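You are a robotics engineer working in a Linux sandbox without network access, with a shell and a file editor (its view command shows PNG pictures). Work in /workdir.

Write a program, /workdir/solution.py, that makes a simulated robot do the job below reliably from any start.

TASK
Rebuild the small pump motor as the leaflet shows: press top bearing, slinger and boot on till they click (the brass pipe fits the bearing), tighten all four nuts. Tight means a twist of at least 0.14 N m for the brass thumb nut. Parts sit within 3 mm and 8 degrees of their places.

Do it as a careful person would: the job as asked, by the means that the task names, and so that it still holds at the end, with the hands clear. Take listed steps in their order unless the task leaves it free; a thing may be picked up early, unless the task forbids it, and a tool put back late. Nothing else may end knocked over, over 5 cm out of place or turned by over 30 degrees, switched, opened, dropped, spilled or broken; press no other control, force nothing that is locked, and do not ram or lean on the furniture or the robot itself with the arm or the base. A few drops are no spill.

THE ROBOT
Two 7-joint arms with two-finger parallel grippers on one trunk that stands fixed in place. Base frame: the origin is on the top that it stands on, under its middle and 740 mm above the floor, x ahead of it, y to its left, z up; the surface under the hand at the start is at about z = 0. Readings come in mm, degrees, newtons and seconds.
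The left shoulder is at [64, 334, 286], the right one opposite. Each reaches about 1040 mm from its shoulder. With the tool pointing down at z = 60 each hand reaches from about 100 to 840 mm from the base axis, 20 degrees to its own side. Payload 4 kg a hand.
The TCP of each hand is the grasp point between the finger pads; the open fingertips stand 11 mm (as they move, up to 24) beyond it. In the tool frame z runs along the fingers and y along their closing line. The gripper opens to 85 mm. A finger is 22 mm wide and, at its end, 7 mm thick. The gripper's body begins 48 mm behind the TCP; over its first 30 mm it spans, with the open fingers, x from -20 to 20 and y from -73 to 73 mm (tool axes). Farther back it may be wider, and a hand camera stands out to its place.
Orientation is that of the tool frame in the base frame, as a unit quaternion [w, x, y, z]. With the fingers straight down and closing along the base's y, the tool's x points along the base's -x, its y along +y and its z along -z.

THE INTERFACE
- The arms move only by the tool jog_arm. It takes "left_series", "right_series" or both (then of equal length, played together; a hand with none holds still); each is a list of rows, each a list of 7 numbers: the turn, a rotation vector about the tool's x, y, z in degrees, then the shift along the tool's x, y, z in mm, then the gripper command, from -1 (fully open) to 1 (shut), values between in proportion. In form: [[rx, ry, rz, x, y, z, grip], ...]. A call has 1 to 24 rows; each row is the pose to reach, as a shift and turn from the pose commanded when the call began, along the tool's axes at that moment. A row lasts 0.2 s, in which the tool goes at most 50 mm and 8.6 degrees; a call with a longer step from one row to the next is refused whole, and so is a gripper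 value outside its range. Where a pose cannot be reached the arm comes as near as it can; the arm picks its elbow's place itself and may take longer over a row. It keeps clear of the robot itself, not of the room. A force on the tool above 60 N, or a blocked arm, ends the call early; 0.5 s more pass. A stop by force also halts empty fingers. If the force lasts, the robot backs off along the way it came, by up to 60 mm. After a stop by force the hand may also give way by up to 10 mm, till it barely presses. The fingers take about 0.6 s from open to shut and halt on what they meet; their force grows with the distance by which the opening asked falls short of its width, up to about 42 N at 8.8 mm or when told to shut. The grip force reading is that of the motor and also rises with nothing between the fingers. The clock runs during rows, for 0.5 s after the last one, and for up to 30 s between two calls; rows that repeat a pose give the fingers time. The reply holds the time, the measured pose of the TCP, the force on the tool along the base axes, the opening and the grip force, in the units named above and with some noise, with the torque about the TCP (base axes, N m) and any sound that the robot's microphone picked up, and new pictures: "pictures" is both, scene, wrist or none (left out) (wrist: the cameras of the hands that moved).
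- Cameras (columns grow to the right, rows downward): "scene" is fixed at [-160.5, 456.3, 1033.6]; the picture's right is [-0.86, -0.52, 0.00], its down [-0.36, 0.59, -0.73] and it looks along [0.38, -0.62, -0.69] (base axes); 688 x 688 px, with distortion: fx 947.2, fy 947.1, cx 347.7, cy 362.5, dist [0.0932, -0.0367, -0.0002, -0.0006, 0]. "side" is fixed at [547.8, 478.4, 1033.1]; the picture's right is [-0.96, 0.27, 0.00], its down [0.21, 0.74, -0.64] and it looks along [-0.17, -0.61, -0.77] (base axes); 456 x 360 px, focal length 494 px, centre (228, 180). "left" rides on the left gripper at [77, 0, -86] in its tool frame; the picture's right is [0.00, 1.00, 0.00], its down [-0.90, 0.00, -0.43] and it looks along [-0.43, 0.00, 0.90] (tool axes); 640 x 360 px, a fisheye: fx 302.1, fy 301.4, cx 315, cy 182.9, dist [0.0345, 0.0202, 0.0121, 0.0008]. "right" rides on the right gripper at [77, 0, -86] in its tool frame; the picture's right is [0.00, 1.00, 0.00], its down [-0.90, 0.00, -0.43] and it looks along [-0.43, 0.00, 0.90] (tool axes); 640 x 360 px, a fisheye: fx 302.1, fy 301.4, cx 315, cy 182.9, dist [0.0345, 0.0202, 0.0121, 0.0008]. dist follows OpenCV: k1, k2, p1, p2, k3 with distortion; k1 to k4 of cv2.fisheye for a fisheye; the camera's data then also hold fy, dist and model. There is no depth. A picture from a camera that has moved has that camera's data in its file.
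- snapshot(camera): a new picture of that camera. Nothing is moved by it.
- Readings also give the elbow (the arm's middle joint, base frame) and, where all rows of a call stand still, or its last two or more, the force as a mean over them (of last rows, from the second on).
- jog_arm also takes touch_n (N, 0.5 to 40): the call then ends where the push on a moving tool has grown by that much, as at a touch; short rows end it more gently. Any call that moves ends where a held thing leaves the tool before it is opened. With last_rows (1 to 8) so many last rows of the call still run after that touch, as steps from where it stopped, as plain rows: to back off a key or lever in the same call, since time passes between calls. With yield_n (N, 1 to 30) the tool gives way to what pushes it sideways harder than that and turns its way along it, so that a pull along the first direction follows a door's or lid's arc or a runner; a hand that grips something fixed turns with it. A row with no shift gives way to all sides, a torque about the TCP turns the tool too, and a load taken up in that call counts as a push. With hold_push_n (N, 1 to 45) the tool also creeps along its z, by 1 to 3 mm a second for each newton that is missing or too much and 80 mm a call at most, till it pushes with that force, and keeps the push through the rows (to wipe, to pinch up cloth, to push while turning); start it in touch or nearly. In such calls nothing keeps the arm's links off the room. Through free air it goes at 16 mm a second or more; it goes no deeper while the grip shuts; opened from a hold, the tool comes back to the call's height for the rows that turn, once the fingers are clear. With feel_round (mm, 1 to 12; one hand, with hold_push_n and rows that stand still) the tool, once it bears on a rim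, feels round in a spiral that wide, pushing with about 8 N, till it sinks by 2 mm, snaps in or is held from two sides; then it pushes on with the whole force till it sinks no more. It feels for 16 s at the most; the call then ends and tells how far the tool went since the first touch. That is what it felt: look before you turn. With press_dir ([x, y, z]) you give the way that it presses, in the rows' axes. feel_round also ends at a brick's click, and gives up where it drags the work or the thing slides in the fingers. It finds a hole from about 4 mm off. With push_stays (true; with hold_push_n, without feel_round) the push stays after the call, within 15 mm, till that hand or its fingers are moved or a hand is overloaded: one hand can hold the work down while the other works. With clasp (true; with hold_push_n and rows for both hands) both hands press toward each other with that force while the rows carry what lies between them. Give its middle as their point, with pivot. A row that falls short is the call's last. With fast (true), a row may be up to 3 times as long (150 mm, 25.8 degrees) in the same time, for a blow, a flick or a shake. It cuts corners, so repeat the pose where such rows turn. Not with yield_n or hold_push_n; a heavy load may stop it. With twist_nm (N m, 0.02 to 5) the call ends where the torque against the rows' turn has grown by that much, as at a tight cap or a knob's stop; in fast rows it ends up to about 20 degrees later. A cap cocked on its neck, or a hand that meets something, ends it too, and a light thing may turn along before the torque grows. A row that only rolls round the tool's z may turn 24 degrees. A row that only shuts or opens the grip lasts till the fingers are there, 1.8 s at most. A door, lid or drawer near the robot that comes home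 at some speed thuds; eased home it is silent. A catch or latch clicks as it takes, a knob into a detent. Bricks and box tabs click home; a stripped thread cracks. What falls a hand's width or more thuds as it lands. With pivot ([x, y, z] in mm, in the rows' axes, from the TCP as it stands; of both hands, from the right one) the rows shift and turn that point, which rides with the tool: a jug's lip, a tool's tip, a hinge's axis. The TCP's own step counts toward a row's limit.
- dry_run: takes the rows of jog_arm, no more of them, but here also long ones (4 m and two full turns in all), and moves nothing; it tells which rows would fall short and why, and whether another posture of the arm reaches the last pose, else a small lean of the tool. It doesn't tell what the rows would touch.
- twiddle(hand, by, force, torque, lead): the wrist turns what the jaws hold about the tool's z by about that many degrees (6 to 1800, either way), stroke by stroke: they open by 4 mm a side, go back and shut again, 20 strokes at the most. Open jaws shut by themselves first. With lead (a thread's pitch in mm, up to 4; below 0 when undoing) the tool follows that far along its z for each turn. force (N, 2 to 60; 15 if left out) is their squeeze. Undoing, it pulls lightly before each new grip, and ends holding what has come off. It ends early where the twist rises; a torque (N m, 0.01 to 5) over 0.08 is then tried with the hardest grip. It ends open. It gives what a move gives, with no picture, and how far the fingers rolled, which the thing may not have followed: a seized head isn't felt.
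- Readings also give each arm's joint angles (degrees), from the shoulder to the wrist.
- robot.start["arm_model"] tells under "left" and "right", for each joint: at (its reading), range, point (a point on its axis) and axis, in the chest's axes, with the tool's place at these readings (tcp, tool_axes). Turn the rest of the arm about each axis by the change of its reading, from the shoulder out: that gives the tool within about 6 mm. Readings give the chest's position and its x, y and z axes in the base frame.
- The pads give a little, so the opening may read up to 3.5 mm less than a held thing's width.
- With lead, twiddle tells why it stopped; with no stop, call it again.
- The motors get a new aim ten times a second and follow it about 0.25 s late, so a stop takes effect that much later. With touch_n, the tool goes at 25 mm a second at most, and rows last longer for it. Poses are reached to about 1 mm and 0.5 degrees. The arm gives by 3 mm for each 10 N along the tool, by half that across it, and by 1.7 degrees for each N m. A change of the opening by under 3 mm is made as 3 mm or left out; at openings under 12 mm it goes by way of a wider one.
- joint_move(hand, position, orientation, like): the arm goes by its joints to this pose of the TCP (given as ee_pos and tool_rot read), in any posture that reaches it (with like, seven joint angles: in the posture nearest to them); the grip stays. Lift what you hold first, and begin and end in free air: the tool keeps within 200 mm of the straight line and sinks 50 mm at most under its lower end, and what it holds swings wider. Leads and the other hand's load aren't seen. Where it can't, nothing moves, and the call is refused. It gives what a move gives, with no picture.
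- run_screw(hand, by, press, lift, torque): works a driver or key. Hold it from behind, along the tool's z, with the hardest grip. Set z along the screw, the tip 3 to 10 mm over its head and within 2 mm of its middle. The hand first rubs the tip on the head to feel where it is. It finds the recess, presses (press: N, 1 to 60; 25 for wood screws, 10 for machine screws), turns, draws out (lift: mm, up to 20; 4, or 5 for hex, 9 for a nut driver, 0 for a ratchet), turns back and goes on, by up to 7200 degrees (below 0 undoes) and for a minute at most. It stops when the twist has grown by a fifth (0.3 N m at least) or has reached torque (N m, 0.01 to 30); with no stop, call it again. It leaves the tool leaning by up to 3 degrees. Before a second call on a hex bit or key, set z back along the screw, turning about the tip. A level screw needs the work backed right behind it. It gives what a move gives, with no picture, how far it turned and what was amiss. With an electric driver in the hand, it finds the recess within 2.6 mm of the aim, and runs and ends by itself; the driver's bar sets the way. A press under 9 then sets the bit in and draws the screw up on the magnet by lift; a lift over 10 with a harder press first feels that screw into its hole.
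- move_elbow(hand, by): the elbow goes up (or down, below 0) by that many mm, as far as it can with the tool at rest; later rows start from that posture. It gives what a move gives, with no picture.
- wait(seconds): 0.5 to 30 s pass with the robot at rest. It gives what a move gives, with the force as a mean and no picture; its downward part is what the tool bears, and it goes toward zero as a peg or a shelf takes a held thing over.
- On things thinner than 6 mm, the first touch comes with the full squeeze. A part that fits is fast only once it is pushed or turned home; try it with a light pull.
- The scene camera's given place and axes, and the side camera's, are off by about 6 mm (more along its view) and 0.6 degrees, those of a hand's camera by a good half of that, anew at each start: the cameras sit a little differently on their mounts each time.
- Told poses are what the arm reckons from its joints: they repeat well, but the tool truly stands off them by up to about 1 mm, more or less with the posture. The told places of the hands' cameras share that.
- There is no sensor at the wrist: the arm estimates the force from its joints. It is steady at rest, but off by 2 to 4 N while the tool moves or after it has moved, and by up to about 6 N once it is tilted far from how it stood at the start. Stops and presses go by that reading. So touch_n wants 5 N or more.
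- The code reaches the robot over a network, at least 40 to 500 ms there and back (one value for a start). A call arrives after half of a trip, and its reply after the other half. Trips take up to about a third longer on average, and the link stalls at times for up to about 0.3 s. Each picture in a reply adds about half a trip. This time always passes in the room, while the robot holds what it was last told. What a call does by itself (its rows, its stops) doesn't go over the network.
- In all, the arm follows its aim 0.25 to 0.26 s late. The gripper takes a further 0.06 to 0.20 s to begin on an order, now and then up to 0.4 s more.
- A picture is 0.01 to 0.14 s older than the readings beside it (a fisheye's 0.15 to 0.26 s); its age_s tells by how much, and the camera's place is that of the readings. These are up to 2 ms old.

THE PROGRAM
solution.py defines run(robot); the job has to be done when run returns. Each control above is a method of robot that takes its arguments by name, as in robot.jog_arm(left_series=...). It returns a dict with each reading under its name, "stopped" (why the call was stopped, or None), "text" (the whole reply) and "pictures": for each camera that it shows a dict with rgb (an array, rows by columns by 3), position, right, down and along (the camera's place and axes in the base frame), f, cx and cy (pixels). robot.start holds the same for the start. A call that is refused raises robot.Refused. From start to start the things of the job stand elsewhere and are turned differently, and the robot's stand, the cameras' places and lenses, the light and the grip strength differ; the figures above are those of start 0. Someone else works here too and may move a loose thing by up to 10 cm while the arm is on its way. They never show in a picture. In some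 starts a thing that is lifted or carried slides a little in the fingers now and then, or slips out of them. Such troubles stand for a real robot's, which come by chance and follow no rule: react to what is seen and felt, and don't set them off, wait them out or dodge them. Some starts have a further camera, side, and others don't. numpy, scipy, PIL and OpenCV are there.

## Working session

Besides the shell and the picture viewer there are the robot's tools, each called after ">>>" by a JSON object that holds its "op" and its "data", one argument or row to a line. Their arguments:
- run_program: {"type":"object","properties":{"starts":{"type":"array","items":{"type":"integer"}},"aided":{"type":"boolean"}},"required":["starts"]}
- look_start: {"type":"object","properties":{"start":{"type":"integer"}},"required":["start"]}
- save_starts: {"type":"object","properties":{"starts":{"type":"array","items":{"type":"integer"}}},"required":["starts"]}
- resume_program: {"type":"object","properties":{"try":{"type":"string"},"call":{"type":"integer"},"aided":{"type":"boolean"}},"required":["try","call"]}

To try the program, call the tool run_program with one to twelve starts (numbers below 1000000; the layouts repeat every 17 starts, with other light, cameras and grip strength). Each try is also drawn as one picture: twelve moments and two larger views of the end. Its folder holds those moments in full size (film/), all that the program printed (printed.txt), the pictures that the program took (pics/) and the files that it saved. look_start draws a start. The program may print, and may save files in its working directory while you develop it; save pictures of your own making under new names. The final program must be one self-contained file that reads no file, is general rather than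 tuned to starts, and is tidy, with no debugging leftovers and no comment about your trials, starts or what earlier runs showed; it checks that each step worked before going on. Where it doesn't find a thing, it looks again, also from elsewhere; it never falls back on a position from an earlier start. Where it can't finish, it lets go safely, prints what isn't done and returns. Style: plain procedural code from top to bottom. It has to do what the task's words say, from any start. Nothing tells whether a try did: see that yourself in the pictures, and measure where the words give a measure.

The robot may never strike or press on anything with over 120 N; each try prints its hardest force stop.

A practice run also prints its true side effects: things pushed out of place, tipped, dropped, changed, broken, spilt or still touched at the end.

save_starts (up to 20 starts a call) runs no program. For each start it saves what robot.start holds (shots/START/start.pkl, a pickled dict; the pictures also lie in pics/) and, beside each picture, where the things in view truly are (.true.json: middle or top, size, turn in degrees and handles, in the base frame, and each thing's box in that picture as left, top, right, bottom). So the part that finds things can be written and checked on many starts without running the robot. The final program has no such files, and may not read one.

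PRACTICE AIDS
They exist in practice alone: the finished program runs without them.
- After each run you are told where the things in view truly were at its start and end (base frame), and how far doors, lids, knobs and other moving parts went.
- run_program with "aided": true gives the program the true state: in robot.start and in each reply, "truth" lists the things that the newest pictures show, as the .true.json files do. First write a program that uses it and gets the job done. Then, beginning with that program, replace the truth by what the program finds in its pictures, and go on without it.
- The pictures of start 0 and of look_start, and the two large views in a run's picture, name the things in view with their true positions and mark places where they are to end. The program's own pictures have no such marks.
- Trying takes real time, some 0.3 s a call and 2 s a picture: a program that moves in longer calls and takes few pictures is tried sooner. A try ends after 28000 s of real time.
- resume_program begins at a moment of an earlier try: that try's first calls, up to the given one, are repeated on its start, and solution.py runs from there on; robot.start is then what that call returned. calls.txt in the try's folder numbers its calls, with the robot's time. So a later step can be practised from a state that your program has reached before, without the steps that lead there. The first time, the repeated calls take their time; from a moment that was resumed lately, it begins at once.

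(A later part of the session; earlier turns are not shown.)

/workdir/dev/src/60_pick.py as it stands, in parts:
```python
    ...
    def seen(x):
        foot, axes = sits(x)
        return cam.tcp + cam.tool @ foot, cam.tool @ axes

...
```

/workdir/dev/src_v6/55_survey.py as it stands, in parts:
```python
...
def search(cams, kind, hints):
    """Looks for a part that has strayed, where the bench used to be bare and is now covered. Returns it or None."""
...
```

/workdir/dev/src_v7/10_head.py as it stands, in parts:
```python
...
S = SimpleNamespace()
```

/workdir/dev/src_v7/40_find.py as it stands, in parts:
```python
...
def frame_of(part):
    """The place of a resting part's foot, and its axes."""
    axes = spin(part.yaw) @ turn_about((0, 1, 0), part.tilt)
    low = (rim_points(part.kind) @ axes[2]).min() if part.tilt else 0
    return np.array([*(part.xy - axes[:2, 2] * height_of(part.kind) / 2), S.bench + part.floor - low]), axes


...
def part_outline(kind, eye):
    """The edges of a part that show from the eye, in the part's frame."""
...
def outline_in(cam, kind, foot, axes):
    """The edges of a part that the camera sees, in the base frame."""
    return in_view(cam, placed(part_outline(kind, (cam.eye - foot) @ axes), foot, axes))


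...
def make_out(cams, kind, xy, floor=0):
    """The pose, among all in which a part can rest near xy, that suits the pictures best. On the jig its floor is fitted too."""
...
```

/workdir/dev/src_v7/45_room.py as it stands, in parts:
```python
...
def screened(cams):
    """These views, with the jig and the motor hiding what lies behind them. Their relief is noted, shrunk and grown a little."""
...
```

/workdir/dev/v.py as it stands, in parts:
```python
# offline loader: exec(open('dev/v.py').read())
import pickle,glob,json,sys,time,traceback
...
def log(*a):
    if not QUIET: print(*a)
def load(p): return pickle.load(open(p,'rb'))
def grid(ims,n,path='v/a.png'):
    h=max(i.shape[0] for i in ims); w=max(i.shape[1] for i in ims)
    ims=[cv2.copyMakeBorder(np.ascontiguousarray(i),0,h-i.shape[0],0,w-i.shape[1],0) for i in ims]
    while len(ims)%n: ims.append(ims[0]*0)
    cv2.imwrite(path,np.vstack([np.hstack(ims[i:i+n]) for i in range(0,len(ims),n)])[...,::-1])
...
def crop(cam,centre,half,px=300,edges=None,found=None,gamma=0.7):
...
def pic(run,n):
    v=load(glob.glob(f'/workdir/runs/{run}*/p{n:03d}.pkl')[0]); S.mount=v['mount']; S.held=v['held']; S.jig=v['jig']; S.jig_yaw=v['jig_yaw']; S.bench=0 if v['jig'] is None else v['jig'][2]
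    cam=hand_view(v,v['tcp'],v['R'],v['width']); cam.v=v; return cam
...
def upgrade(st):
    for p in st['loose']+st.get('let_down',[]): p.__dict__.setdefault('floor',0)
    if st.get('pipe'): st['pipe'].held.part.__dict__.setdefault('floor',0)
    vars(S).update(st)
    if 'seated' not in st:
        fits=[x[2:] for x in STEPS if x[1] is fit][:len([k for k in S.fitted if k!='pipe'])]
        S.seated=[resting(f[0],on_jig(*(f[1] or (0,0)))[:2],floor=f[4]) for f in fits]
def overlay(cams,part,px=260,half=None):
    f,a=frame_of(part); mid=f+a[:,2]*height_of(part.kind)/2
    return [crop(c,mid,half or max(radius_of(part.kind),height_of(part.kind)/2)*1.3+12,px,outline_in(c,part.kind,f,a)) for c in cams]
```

View /workdir/runs/033_start10/film.png

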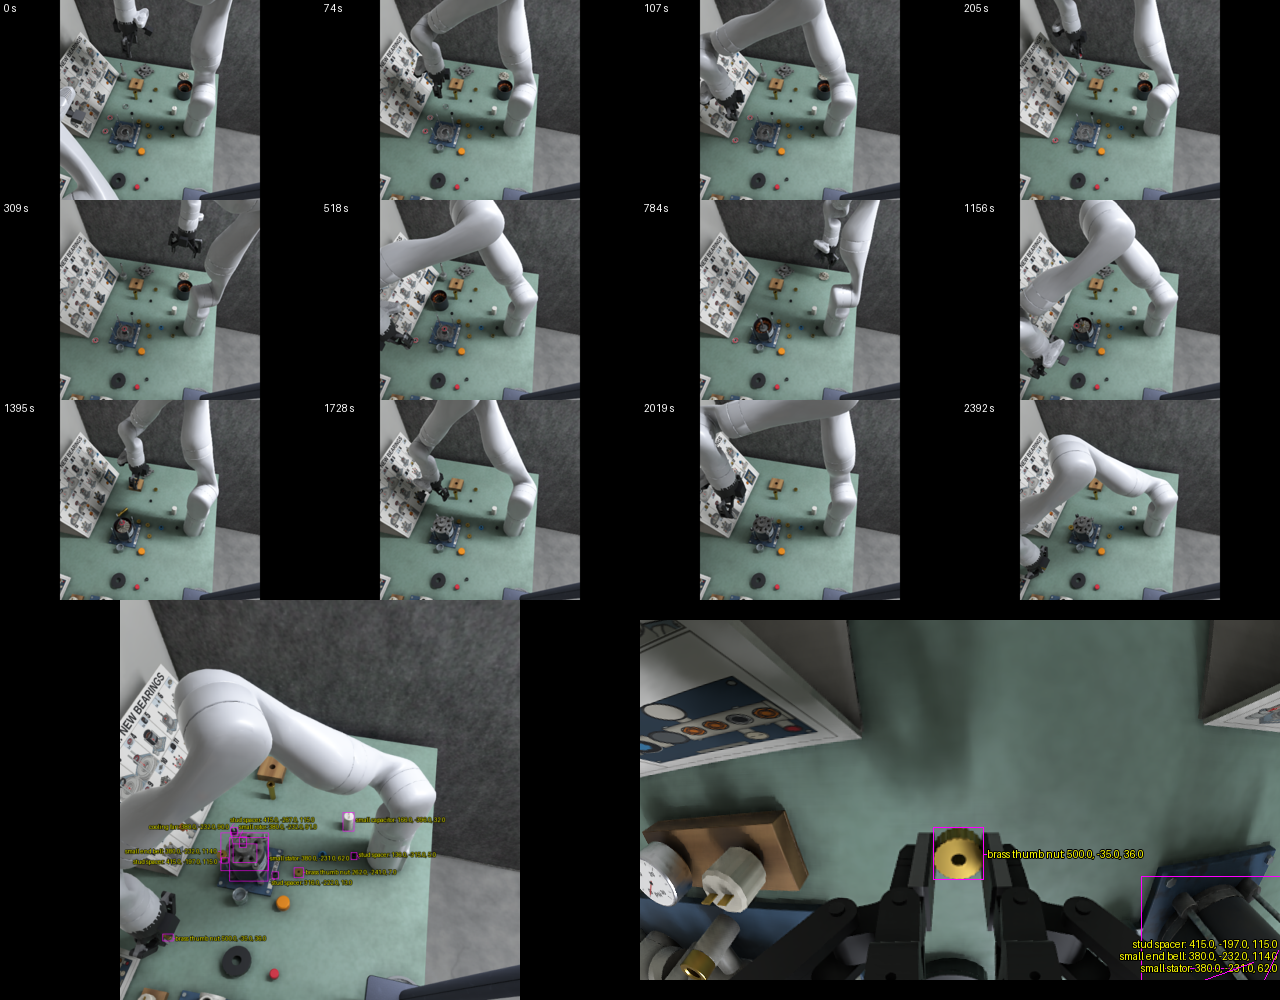

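```bash
cd /workdir; export OMP_NUM_THREADS=1; ls dev/*.py | tr '\n' ' '; cat dev/t41.py; cat > dev/t60.py <<'EOF'
import re,glob,os,pickle,numpy as np
out=[]
for d in sorted(glob.glob('runs/0[23]*')):
    if not os.path.exists(d+'/log.txt'): continue
    pics=[];seen=[];step=None;L=open(d+'/log.txt').read().splitlines()
    for i,l in enumerate(L):
        m=re.search(r'picture (\d+)',l)
        if m: pics.append(int(m[1]))
        m=re.search(r'=== step (\d+)',l)
        if m: step=int(m[1])
        m=re.search(r'\] study (\w+) \[\s*([-\d.]+)\s+([-\d.]+)\s*\] (?:([\d.]+) )?(\d) (\[.*)',l)
        if m and int(m[5]):
            kind,xy,n,floor=m[1],np.array([float(m[2]),float(m[3])]),int(m[5]),float(m[4] or 0)
            if sum(k==kind and np.linalg.norm(xy-o)<10 and nn==n for k,o,nn in seen)>=1: continue
            if not os.path.exists(d+'/p%03d.pkl'%pics[-1]) or not os.path.exists(d+'/state_%s.pkl'%step): continue
            seen.append((kind,xy,n)); res=re.sub('np.float64','',m[6])
            out.append((d[5:],step,kind,xy,floor,pics[-n:],res[:60]))
pickle.dump(out,open('dev/studies2.pkl','wb'))
print(len(out))
EOF
python3 dev/t60.py; cat > dev/t61.py <<'EOF'
exec(open('dev/v.py').read())
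half=int(sys.argv[1]); res={}
for i,(run,step,kind,xy,floor,pics,old) in enumerate(load('dev/studies2.pkl')):
    if i%2!=half: continue
    vars(S).clear(); 
    try:
        st=load(f'runs/{run}/state_{step}.pkl'); upgrade(st)
        cams=[pic(run,n) for n in pics]
        if floor: cams=screened(cams)
        p=make_out(cams,kind,xy,floor)
    except Exception as e: print(i,run,'ERR',repr(e)); continue
    fr=frame_of(p); vis=sum(len(outline_in(c,kind,*fr)) for c in cams)/sum(len(part_outline(kind,(c.eye-fr[0])@fr[1])) for c in cams)
    ims=overlay(cams[:2],p,130); res[i]=(run,kind,p,len(cams),vis,ims,S.options[:6])
    print(i,run,kind,p.xy.round(),'n',len(cams),'tilt',round(p.tilt),'fl',round(p.floor),'sure %.2f edges %.2f merit %.2f vis %.2f'%(p.sure,p.edges,p.merit,vis),flush=True)
pickle.dump(res,open(f'/tmp/st{half}.pkl','wb'))
EOF
(python3 dev/t61.py 0 > /tmp/s0.txt &  python3 dev/t61.py 1 > /tmp/s1.txt; wait); cat /tmp/s0.txt /tmp/s1.txt | sort -n
```

```text
dev/base.py dev/build.py dev/drops.py dev/e1.py dev/e2.py dev/e3.py dev/e4.py dev/e5.py dev/e6.py dev/e7.py dev/e8.py dev/e9.py dev/exp1.py dev/exp2.py dev/exp3.py dev/fake.py dev/fake2.py dev/fake3.py dev/fit0.py dev/fit1.py dev/inject.py dev/kin.py dev/m0.py dev/old_main.py dev/prof.py dev/stats.py dev/sub.py dev/t1.py dev/t10.py dev/t11.py dev/t12.py dev/t13.py dev/t14.py dev/t15.py dev/t16.py dev/t17.py dev/t18.py dev/t19.py dev/t2.py dev/t20.py dev/t21.py dev/t22.py dev/t23.py dev/t24.py dev/t25.py dev/t26.py dev/t27.py dev/t28.py dev/t29.py dev/t3.py dev/t30.py dev/t31.py dev/t4.py dev/t40.py dev/t41.py dev/t42.py dev/t43.py dev/t44.py dev/t5.py dev/t6.py dev/t7.py dev/t7b.py dev/t8.py dev/t9.py dev/u.py dev/v.py exec(open('dev/v.py').read())
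from multiprocessing import Pool
ST=load('dev/studies.pkl')
def one(i):
    run,kind,xy,ns,res=ST[i]
    cams=[pic(run,n) for n in ns]; t=time.time(); size=max(height_of(kind),2*radius_of(kind))
    part=make_out(cams,kind,xy)
    rival=next((o for o in S.options if frame_of(o)[1][:,2]@frame_of(part)[1][:,2]<0.8 and not (kind in EITHER_WAY_UP and abs(frame_of(o)[1][:,2]@frame_of(part)[1][:,2])>0.8)),part)
    txt='%2d %-13s %-9s n%d xy %s tilt %3.0f yaw %4.0f sure %.2f edges %.2f merit %.2f | rival tilt %3.0f %.2f | %.0fs  was %s'%(i,run,kind,len(cams),part.xy.round(),part.tilt,part.yaw,part.sure,part.edges,part.merit,rival.tilt,rival.merit/part.merit,time.time()-t,res[2:42])
    print(txt,flush=True)
    ims=[crop(c,[*part.xy,15],size*0.75+8,160,outline_in(c,kind,*frame_of(part))) for c in cams[:2]]
    if len(ims)<2: ims.append(ims[0]*0)
    im=np.ascontiguousarray(np.hstack(ims)); cv2.putText(im,'%d %s %.2f'%(i,kind,part.sure),(2,12),0,0.45,(255,255,0),1)
    return im
if __name__=='__main__':
    idx=[int(a) for a in sys.argv[1:]] or range(len(ST))
    grid(Pool(2).map(one,idx,1),4)
125
0 027_start13 bearing [171.  30.] n 3 tilt 0 fl 0 sure 0.50 edges 0.65 merit 6.07 vis 1.00
1 027_start13 ERR AttributeError("'tuple' object has no attribute '__dict__'")
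2 027_start13 ERR AttributeError("'tuple' object has no attribute '__dict__'")
3 027_start13 ERR AttributeError("'tuple' object has no attribute '__dict__'")
4 027_start13 ERR AttributeError("'tuple' object has no attribute '__dict__'")
5 027_start6 spring [ 340. -131.] n 3 tilt 0 fl 0 sure 0.48 edges 0.52 merit 4.58 vis 1.00
6 027_start6 spacer [ 289. -125.] n 3 tilt 0 fl 0 sure 0.50 edges 0.67 merit 3.89 vis 1.00
7 027_start6 bearing [ 428. -323.] n 3 tilt 0 fl 0 sure 0.36 edges 0.60 merit 4.35 vis 1.00
8 027_start6 slinger [ 356. -411.] n 3 tilt 0 fl 0 sure 0.37 edges 0.61 merit 3.62 vis 1.00
9 028_start11 bearing [ 277. -122.] n 3 tilt 0 fl 0 sure 0.54 edges 0.69 merit 6.60 vis 1.00
10 028_start11 rotor [ 592. -203.] n 2 tilt 60 fl 0 sure 0.04 edges 0.13 merit 0.46 vis 1.00
11 028_start11 rotor [ -81. -381.] n 3 tilt 0 fl 0 sure 0.02 edges 0.06 merit 0.32 vis 1.00
12 028_start11 rotor [ -90. -409.] n 2 tilt 90 fl 0 sure 0.03 edges 0.09 merit 0.36 vis 0.91
13 028_start11 spacer [ 158. -523.] n 3 tilt 90 fl 0 sure 0.34 edges 0.59 merit 2.64 vis 1.00
14 028_start11 slinger [ 148. -557.] n 2 tilt 0 fl 0 sure 0.41 edges 0.65 merit 3.49 vis 1.00
15 028_start11 capacitor [ 629. -204.] n 2 tilt 61 fl 0 sure 0.03 edges 0.13 merit 0.28 vis 1.00
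16 028_start11 capacitor [  80. -529.] n 2 tilt 90 fl 0 sure 0.25 edges 0.54 merit 2.48 vis 1.00
17 028_start13 bearing [ 197. -188.] n 3 tilt 0 fl 0 sure 0.38 edges 0.63 merit 4.63 vis 1.00
18 028_start13 fan [ 210. -252.] n 2 tilt 0 fl 0 sure 0.26 edges 0.44 merit 2.46 vis 1.00
19 028_start13 stator [ -15. -191.] n 1 tilt 0 fl 0 sure 0.26 edges 0.61 merit 2.48 vis 1.00
20 028_start13 rotor [301. -63.] n 3 tilt 0 fl 0 sure 0.29 edges 0.43 merit 4.02 vis 0.91
21 028_start13 sleeve [242. 133.] n 3 tilt 0 fl 0 sure 0.51 edges 0.67 merit 4.09 vis 1.00
22 028_start13 pipe [402.  32.] n 3 tilt 73 fl 0 sure 0.17 edges 0.40 merit 1.59 vis 1.00
23 028_start13 pipe [ 273. -115.] n 3 tilt 90 fl 0 sure 0.36 edges 0.54 merit 4.12 vis 1.00
24 028_start13 pipe [240. -94.] n 3 tilt 90 fl 0 sure 0.28 edges 0.49 merit 3.23 vis 1.00
25 028_start13 pipe [ 411. -123.] n 3 tilt 0 fl 0 sure 0.49 edges 0.63 merit 5.10 vis 1.00
26 028_start13 bell [288. -63.] n 3 tilt 180 fl 0 sure 0.15 edges 0.24 merit 1.73 vis 1.00
27 028_start13 slinger [357. -15.] n 3 tilt 0 fl 0 sure 0.33 edges 0.60 merit 3.27 vis 1.00
28 028_start13 capacitor [208.  -1.] n 3 tilt 90 fl 0 sure 0.22 edges 0.44 merit 2.46 vis 1.00
29 028_start13 bell [288. -65.] n 3 tilt 180 fl 0 sure 0.15 edges 0.25 merit 1.83 vis 1.00
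30 028_start13 bell [683. 211.] n 1 tilt 131 fl 0 sure 0.12 edges 0.20 merit 0.78 vis 1.00
31 028_start16 bearing [ 484. -203.] n 3 tilt 0 fl 0 sure 0.54 edges 0.70 merit 6.57 vis 1.00
32 028_start16 bearing [ 378. -367.] n 3 tilt 0 fl 0 sure 0.35 edges 0.58 merit 4.30 vis 1.00
33 028_start16 pipe [ 298. -342.] n 3 tilt 90 fl 0 sure 0.29 edges 0.56 merit 3.39 vis 1.00
34 028_start16 pipe [185. -30.] n 3 tilt 90 fl 0 sure 0.37 edges 0.64 merit 4.38 vis 1.00
35 028_start16 pipe [453. -31.] n 3 tilt 90 fl 0 sure 0.34 edges 0.54 merit 4.08 vis 1.00
36 028_start16 pipe [289. -90.] n 3 tilt 0 fl 0 sure 0.55 edges 0.69 merit 5.72 vis 1.00
37 028_start16 nut [ 447. -414.] n 3 tilt 90 fl 0 sure 0.32 edges 0.47 merit 3.04 vis 1.00
38 028_start16 nut [ 203. -630.] n 3 tilt 0 fl 0 sure 0.41 edges 0.74 merit 3.16 vis 1.00
39 028_start16 nut [473.  67.] n 1 tilt 131 fl 0 sure 0.21 edges 0.45 merit 1.16 vis 1.00
40 028_start16 slinger [131. -59.] n 2 tilt 109 fl 0 sure 0.37 edges 0.55 merit 2.69 vis 1.00
41 028_start16 slinger [ 214. -631.] n 3 tilt 0 fl 0 sure 0.42 edges 0.66 merit 4.14 vis 1.00
42 028_start7 rotor [ -74. -366.] n 2 tilt 90 fl 0 sure 0.03 edges 0.11 merit 0.48 vis 1.00
43 028_start7 fan [ 351. -366.] n 3 tilt 0 fl 0 sure 0.22 edges 0.44 merit 2.45 vis 1.00
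44 028_start7 rotor [ -32. -722.] n 2 tilt 90 fl 0 sure 0.04 edges 0.14 merit 0.50 vis 1.00
45 028_start7 spacer [ 292. -156.] n 3 tilt 0 fl 0 sure 0.53 edges 0.68 merit 4.16 vis 1.00
46 028_start7 spacer [237.  76.] n 3 tilt 90 fl 0 sure 0.10 edges 0.20 merit 0.77 vis 1.00
47 028_start7 spacer [ -57. -645.] n 1 tilt 67 fl 0 sure 0.21 edges 0.46 merit 0.87 vis 1.00
48 029_start211 bearing [ 210. -473.] n 3 tilt 0 fl 0 sure 0.41 edges 0.66 merit 5.00 vis 1.00
49 029_start211 bearing [ 471. -361.] n 3 tilt 0 fl 0 sure 0.52 edges 0.68 merit 6.38 vis 1.00
50 029_start211 spacer [ 268. -225.] n 3 tilt 0 fl 0 sure 0.54 edges 0.68 merit 4.22 vis 1.00
51 029_start217 spring [157. 271.] n 2 tilt 0 fl 0 sure 0.54 edges 0.49 merit 4.36 vis 1.00
52 030_start205 rotor [ 442. -688.] n 2 tilt 90 fl 0 sure 0.05 edges 0.41 merit 0.64 vis 1.00
53 030_start205 rotor [ 445. -689.] n 2 tilt 90 fl 0 sure 0.11 edges 0.44 merit 1.48 vis 1.00
54 030_start205 rotor [ 445. -688.] n 2 tilt 90 fl 0 sure 0.13 edges 0.36 merit 1.37 vis 0.85
55 030_start205 rotor [ 401. -227.] n 3 tilt 30 fl 0 sure 0.04 edges 0.13 merit 0.53 vis 0.90
56 030_start205 bearing [ 452. -252.] n 3 tilt 90 fl 0 sure 0.16 edges 0.59 merit 1.88 vis 1.00
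57 030_start205 rotor [ 446. -688.] n 2 tilt 90 fl 0 sure 0.11 edges 0.39 merit 1.37 vis 0.92
58 030_start206 bearing [ 116. -253.] n 3 tilt 0 fl 0 sure 0.50 edges 0.72 merit 6.12 vis 1.00
59 030_start234 bearing [181.  38.] n 3 tilt 0 fl 0 sure 0.47 edges 0.64 merit 5.69 vis 1.00
60 030_start234 fan [470. 125.] n 3 tilt 180 fl 0 sure 0.35 edges 0.51 merit 4.17 vis 1.00
61 030_start234 boot [463.  42.] n 2 tilt 0 fl 0 sure 0.53 edges 0.68 merit 5.31 vis 1.00
62 030_start234 fan [ 87. 174.] n 2 tilt 90 fl 0 sure 0.16 edges 0.42 merit 1.82 vis 1.00
63 031_start213 bearing [ 12. -82.] n 1 tilt 0 fl 0 sure 0.52 edges 0.69 merit 4.09 vis 1.00
64 032_start213 spring [361.  56.] n 3 tilt 0 fl 27 sure 0.37 edges 0.51 merit 3.52 vis 1.00
65 033_start1 rotor [ 468. -568.] n 2 tilt 0 fl 0 sure 0.31 edges 0.41 merit 3.62 vis 0.90
66 033_start1 bell [ 462. -112.] n 3 tilt 0 fl 0 sure 0.31 edges 0.51 merit 3.79 vis 1.00
67 033_start1 spacer [ 282. -158.] n 3 tilt 0 fl 0 sure 0.57 edges 0.72 merit 4.42 vis 1.00
68 033_start1 nut [ 491. -217.] n 3 tilt 0 fl 0 sure 0.58 edges 0.75 merit 4.47 vis 1.00
69 033_start1 nut [ 519. -249.] n 3 tilt 180 fl 0 sure 0.36 edges 0.52 merit 3.60 vis 1.00
70 033_start1 nut [ 275. -621.] n 3 tilt 90 fl 0 sure 0.34 edges 0.53 merit 3.30 vis 1.00
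71 033_start1 nut [ 455. -376.] n 3 tilt 0 fl 0 sure 0.52 edges 0.70 merit 4.01 vis 1.00
72 033_start1 nut [ 297. -416.] n 3 tilt 180 fl 0 sure 0.50 edges 0.60 merit 4.99 vis 1.00
73 033_start1 nut [ 184. -601.] n 3 tilt 90 fl 0 sure 0.41 edges 0.54 merit 4.09 vis 1.00
74 033_start1 nut [ 454. -406.] n 3 tilt 0 fl 0 sure 0.56 edges 0.72 merit 4.33 vis 1.00
75 033_start1 slinger [ 368. -717.] n 1 tilt 51 fl 0 sure 0.08 edges 0.46 merit 0.47 vis 1.00
76 033_start1 slinger [ 413. -717.] n 1 tilt 51 fl 0 sure 0.08 edges 0.45 merit 0.47 vis 1.00
77 033_start1 slinger [ 273. -349.] n 3 tilt 90 fl 0 sure 0.05 edges 0.30 merit 0.57 vis 1.00
78 033_start1 slinger [ 371. -719.] n 2 tilt 65 fl 0 sure 0.07 edges 0.42 merit 0.50 vis 1.00
79 033_start1 slinger [ 405. -720.] n 2 tilt 71 fl 0 sure 0.05 edges 0.37 merit 0.38 vis 1.00
80 033_start1 slinger [ 336. -179.] n 3 tilt 124 fl 0 sure 0.07 edges 0.20 merit 0.63 vis 1.00
81 033_start1 slinger [ 372. -263.] n 3 tilt 0 fl 109 sure 0.32 edges 0.55 merit 2.77 vis 0.73
82 033_start10 bearing [ 509. -171.] n 3 tilt 0 fl 0 sure 0.49 edges 0.64 merit 5.89 vis 1.00
83 033_start10 bearing [263. -12.] n 3 tilt 90 fl 0 sure 0.05 edges 0.22 merit 0.64 vis 1.00
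84 033_start10 bearing [  92. -543.] n 2 tilt 53 fl 0 sure 0.06 edges 0.39 merit 0.52 vis 1.00
85 033_start10 bearing [ 399. -723.] n 2 tilt 90 fl 0 sure 0.04 edges 0.20 merit 0.41 vis 1.00
86 033_start10 bearing [ 368. -715.] n 1 tilt 53 fl 0 sure 0.10 edges 0.43 merit 0.66 vis 1.00
87 033_start10 bearing [ 418. -387.] n 3 tilt 90 fl 0 sure 0.03 edges 0.20 merit 0.30 vis 1.00
88 033_start10 bearing [ 352. -720.] n 2 tilt 67 fl 0 sure 0.05 edges 0.27 merit 0.42 vis 1.00
89 033_start10 bearing [ 459. -350.] n 2 tilt 62 fl 0 sure 0.05 edges 0.40 merit 0.37 vis 1.00
90 033_start10 bearing [ 384. -243.] n 3 tilt 0 fl 28 sure 0.49 edges 0.65 merit 6.01 vis 1.00
91 033_start10 sleeve [471.  43.] n 2 tilt 0 fl 0 sure 0.52 edges 0.68 merit 3.56 vis 1.00
92 033_start10 bearing [ 378. -164.] n 3 tilt 90 fl 0 sure 0.04 edges 0.23 merit 0.45 vis 1.00
93 033_start10 bearing [ 381. -163.] n 3 tilt 90 fl 0 sure 0.04 edges 0.20 merit 0.42 vis 1.00
94 033_start10 bearing [ 161. -390.] n 3 tilt 90 fl 0 sure 0.05 edges 0.26 merit 0.60 vis 1.00
95 033_start10 bearing [ 403. -220.] n 3 tilt 0 fl 98 sure 0.30 edges 0.53 merit 3.60 vis 0.95
96 033_start10 pipe [ 429. -345.] n 3 tilt 90 fl 0 sure 0.26 edges 0.53 merit 3.05 vis 1.00
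97 033_start10 pipe [ 392. -420.] n 3 tilt 90 fl 0 sure 0.37 edges 0.60 merit 4.28 vis 1.00
98 033_start10 pipe [ 453. -424.] n 3 tilt 0 fl 0 sure 0.55 edges 0.68 merit 5.78 vis 1.00
99 033_start10 spacer [ 371. -320.] n 3 tilt 0 fl 0 sure 0.42 edges 0.58 merit 3.30 vis 1.00
100 033_start10 spacer [ 385. -719.] n 1 tilt 53 fl 0 sure 0.25 edges 0.48 merit 1.06 vis 1.00
101 033_start10 spacer [ 339. -313.] n 3 tilt 62 fl 0 sure 0.06 edges 0.35 merit 0.37 vis 1.00
102 033_start10 spacer [ 445. -241.] n 3 tilt 56 fl 0 sure 0.04 edges 0.15 merit 0.25 vis 1.00
103 033_start10 spacer [ 403. -722.] n 2 tilt 71 fl 0 sure 0.17 edges 0.39 merit 1.00 vis 1.00
104 033_start10 nut [ 393. -290.] n 2 tilt 14 fl 0 sure 0.13 edges 0.46 merit 0.83 vis 1.00
105 033_start10 nut [ 447. -307.] n 3 tilt 90 fl 0 sure 0.39 edges 0.58 merit 3.74 vis 1.00
106 033_start10 nut [499. -34.] n 3 tilt 0 fl 0 sure 0.54 edges 0.70 merit 4.20 vis 1.00
107 033_start14 spring [ 147. -599.] n 3 tilt 0 fl 0 sure 0.47 edges 0.44 merit 4.53 vis 1.00
108 033_start14 bearing [ 311. -459.] n 3 tilt 0 fl 0 sure 0.42 edges 0.67 merit 5.15 vis 1.00
109 033_start14 rotor [ 404. -145.] n 3 tilt 0 fl 0 sure 0.21 edges 0.32 merit 2.93 vis 0.98
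110 033_start14 bearing [ 393. -124.] n 3 tilt 90 fl 0 sure 0.01 edges 0.12 merit 0.09 vis 1.00
111 033_start14 bearing [ 489. -432.] n 2 tilt 67 fl 0 sure 0.08 edges 0.45 merit 0.69 vis 1.00
112 033_start14 bearing [ 309. -277.] n 3 tilt 48 fl 26 sure 0.07 edges 0.36 merit 0.70 vis 1.00
113 033_start14 bearing [ 312. -247.] n 3 tilt 90 fl 23 sure 0.05 edges 0.26 merit 0.53 vis 0.99
114 033_start14 bearing [ 328. -203.] n 3 tilt 0 fl 32 sure 0.05 edges 0.26 merit 0.55 vis 1.00
115 033_start4 spring [ 292. -196.] n 3 tilt 0 fl 0 sure 0.52 edges 0.52 merit 4.96 vis 1.00
116 033_start4 stator [ 344. -281.] n 3 tilt 26 fl 0 sure 0.08 edges 0.20 merit 0.90 vis 0.81
117 033_start4 boot [ 408. -322.] n 3 tilt 0 fl 0 sure 0.23 edges 0.61 merit 2.74 vis 1.00
118 033_start4 stator [502. -62.] n 3 tilt 0 fl 0 sure 0.24 edges 0.46 merit 3.61 vis 0.96
119 033_start4 sleeve [ 458. -424.] n 3 tilt 0 fl 0 sure 0.15 edges 0.30 merit 1.25 vis 1.00
120 033_start4 sleeve [ 268. -721.] n 2 tilt 67 fl 0 sure 0.05 edges 0.38 merit 0.31 vis 1.00
121 033_start4 sleeve [ 424. -594.] n 2 tilt 17 fl 0 sure 0.09 edges 0.32 merit 0.51 vis 1.00
122 033_start4 sleeve [ 273. -720.] n 1 tilt 55 fl 0 sure 0.08 edges 0.41 merit 0.34 vis 1.00
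123 033_start4 bearing [ 460. -400.] n 3 tilt 0 fl 0 sure 0.47 edges 0.68 merit 5.65 vis 1.00
124 033_start4 bell [ 380. -240.] n 3 tilt 152 fl 126 sure 0.09 edges 0.19 merit 0.95 vis 1.00
```

```bash
cd /workdir; export OMP_NUM_THREADS=1; grep -n "picture\|TRUTH small end bell\|search" runs/033_start4/log.txt | tail -32 | sed 's/np.float64//g' | cut -c1-260 | grep -v "picture" ; cat > /tmp/t.py <<'EOF'
exec(open('dev/v.py').read())
R={**load('/tmp/st0.pkl'),**load('/tmp/st1.pkl')}; ST=load('dev/studies2.pkl'); ims=[]
for i,c,h in ((124,[377,-236,140],75),(116,[344,-281,50],85),(81,[372,-263,115],55),(109,[404,-145,95],60),(104,[393,-290,12],40)):
    run,step,kind,xy,floor,pics,old=ST[i]
    vars(S).clear(); upgrade(load(f'runs/{run}/state_{step}.pkl'))
    cams=[pic(run,n) for n in pics]; cams+=cams[:3-len(cams)]
    ims+=[crop(k,c,h,260) for k in cams]
grid(ims,6)
EOF
python3 /tmp/t.py
```

```text
1280:[667 1770/2969]     TRUTH small end bell [377.0, -236.0, 145.0] yaw -62.0 tilt 31 [100.0, 189.0]
1313:[682 1801/3031] search [('bel', [427.0, -473.0], 53, 0, (0.02), (0.11)), ('bel', [277.0, -745.0], 29, 0, (0.05), (0.09))]
1343:[696 1850/3129] search [('bel', [17.0, -292.0], 90, 0, (0.04), (0.1)), ('bel', [538.0, -431.0], 90, 0, (0.02), (0.09)), ('bel', [277.0, -745.0], 29, 0, (0.05), (0.09))]
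1344:[696 1850/3213] search [('bel', [377.0, -236.0], 150, 123, (0.14), (0.29)), ('bel', [375.0, -241.0], 145, 131, (0.12), (0.23)), ('bel', [360.0, -209.0], 90, 104, (0.05), (0.12)), ('bel', [381.0, -156.0], 151, 30, (0.04), (0.11))]
```

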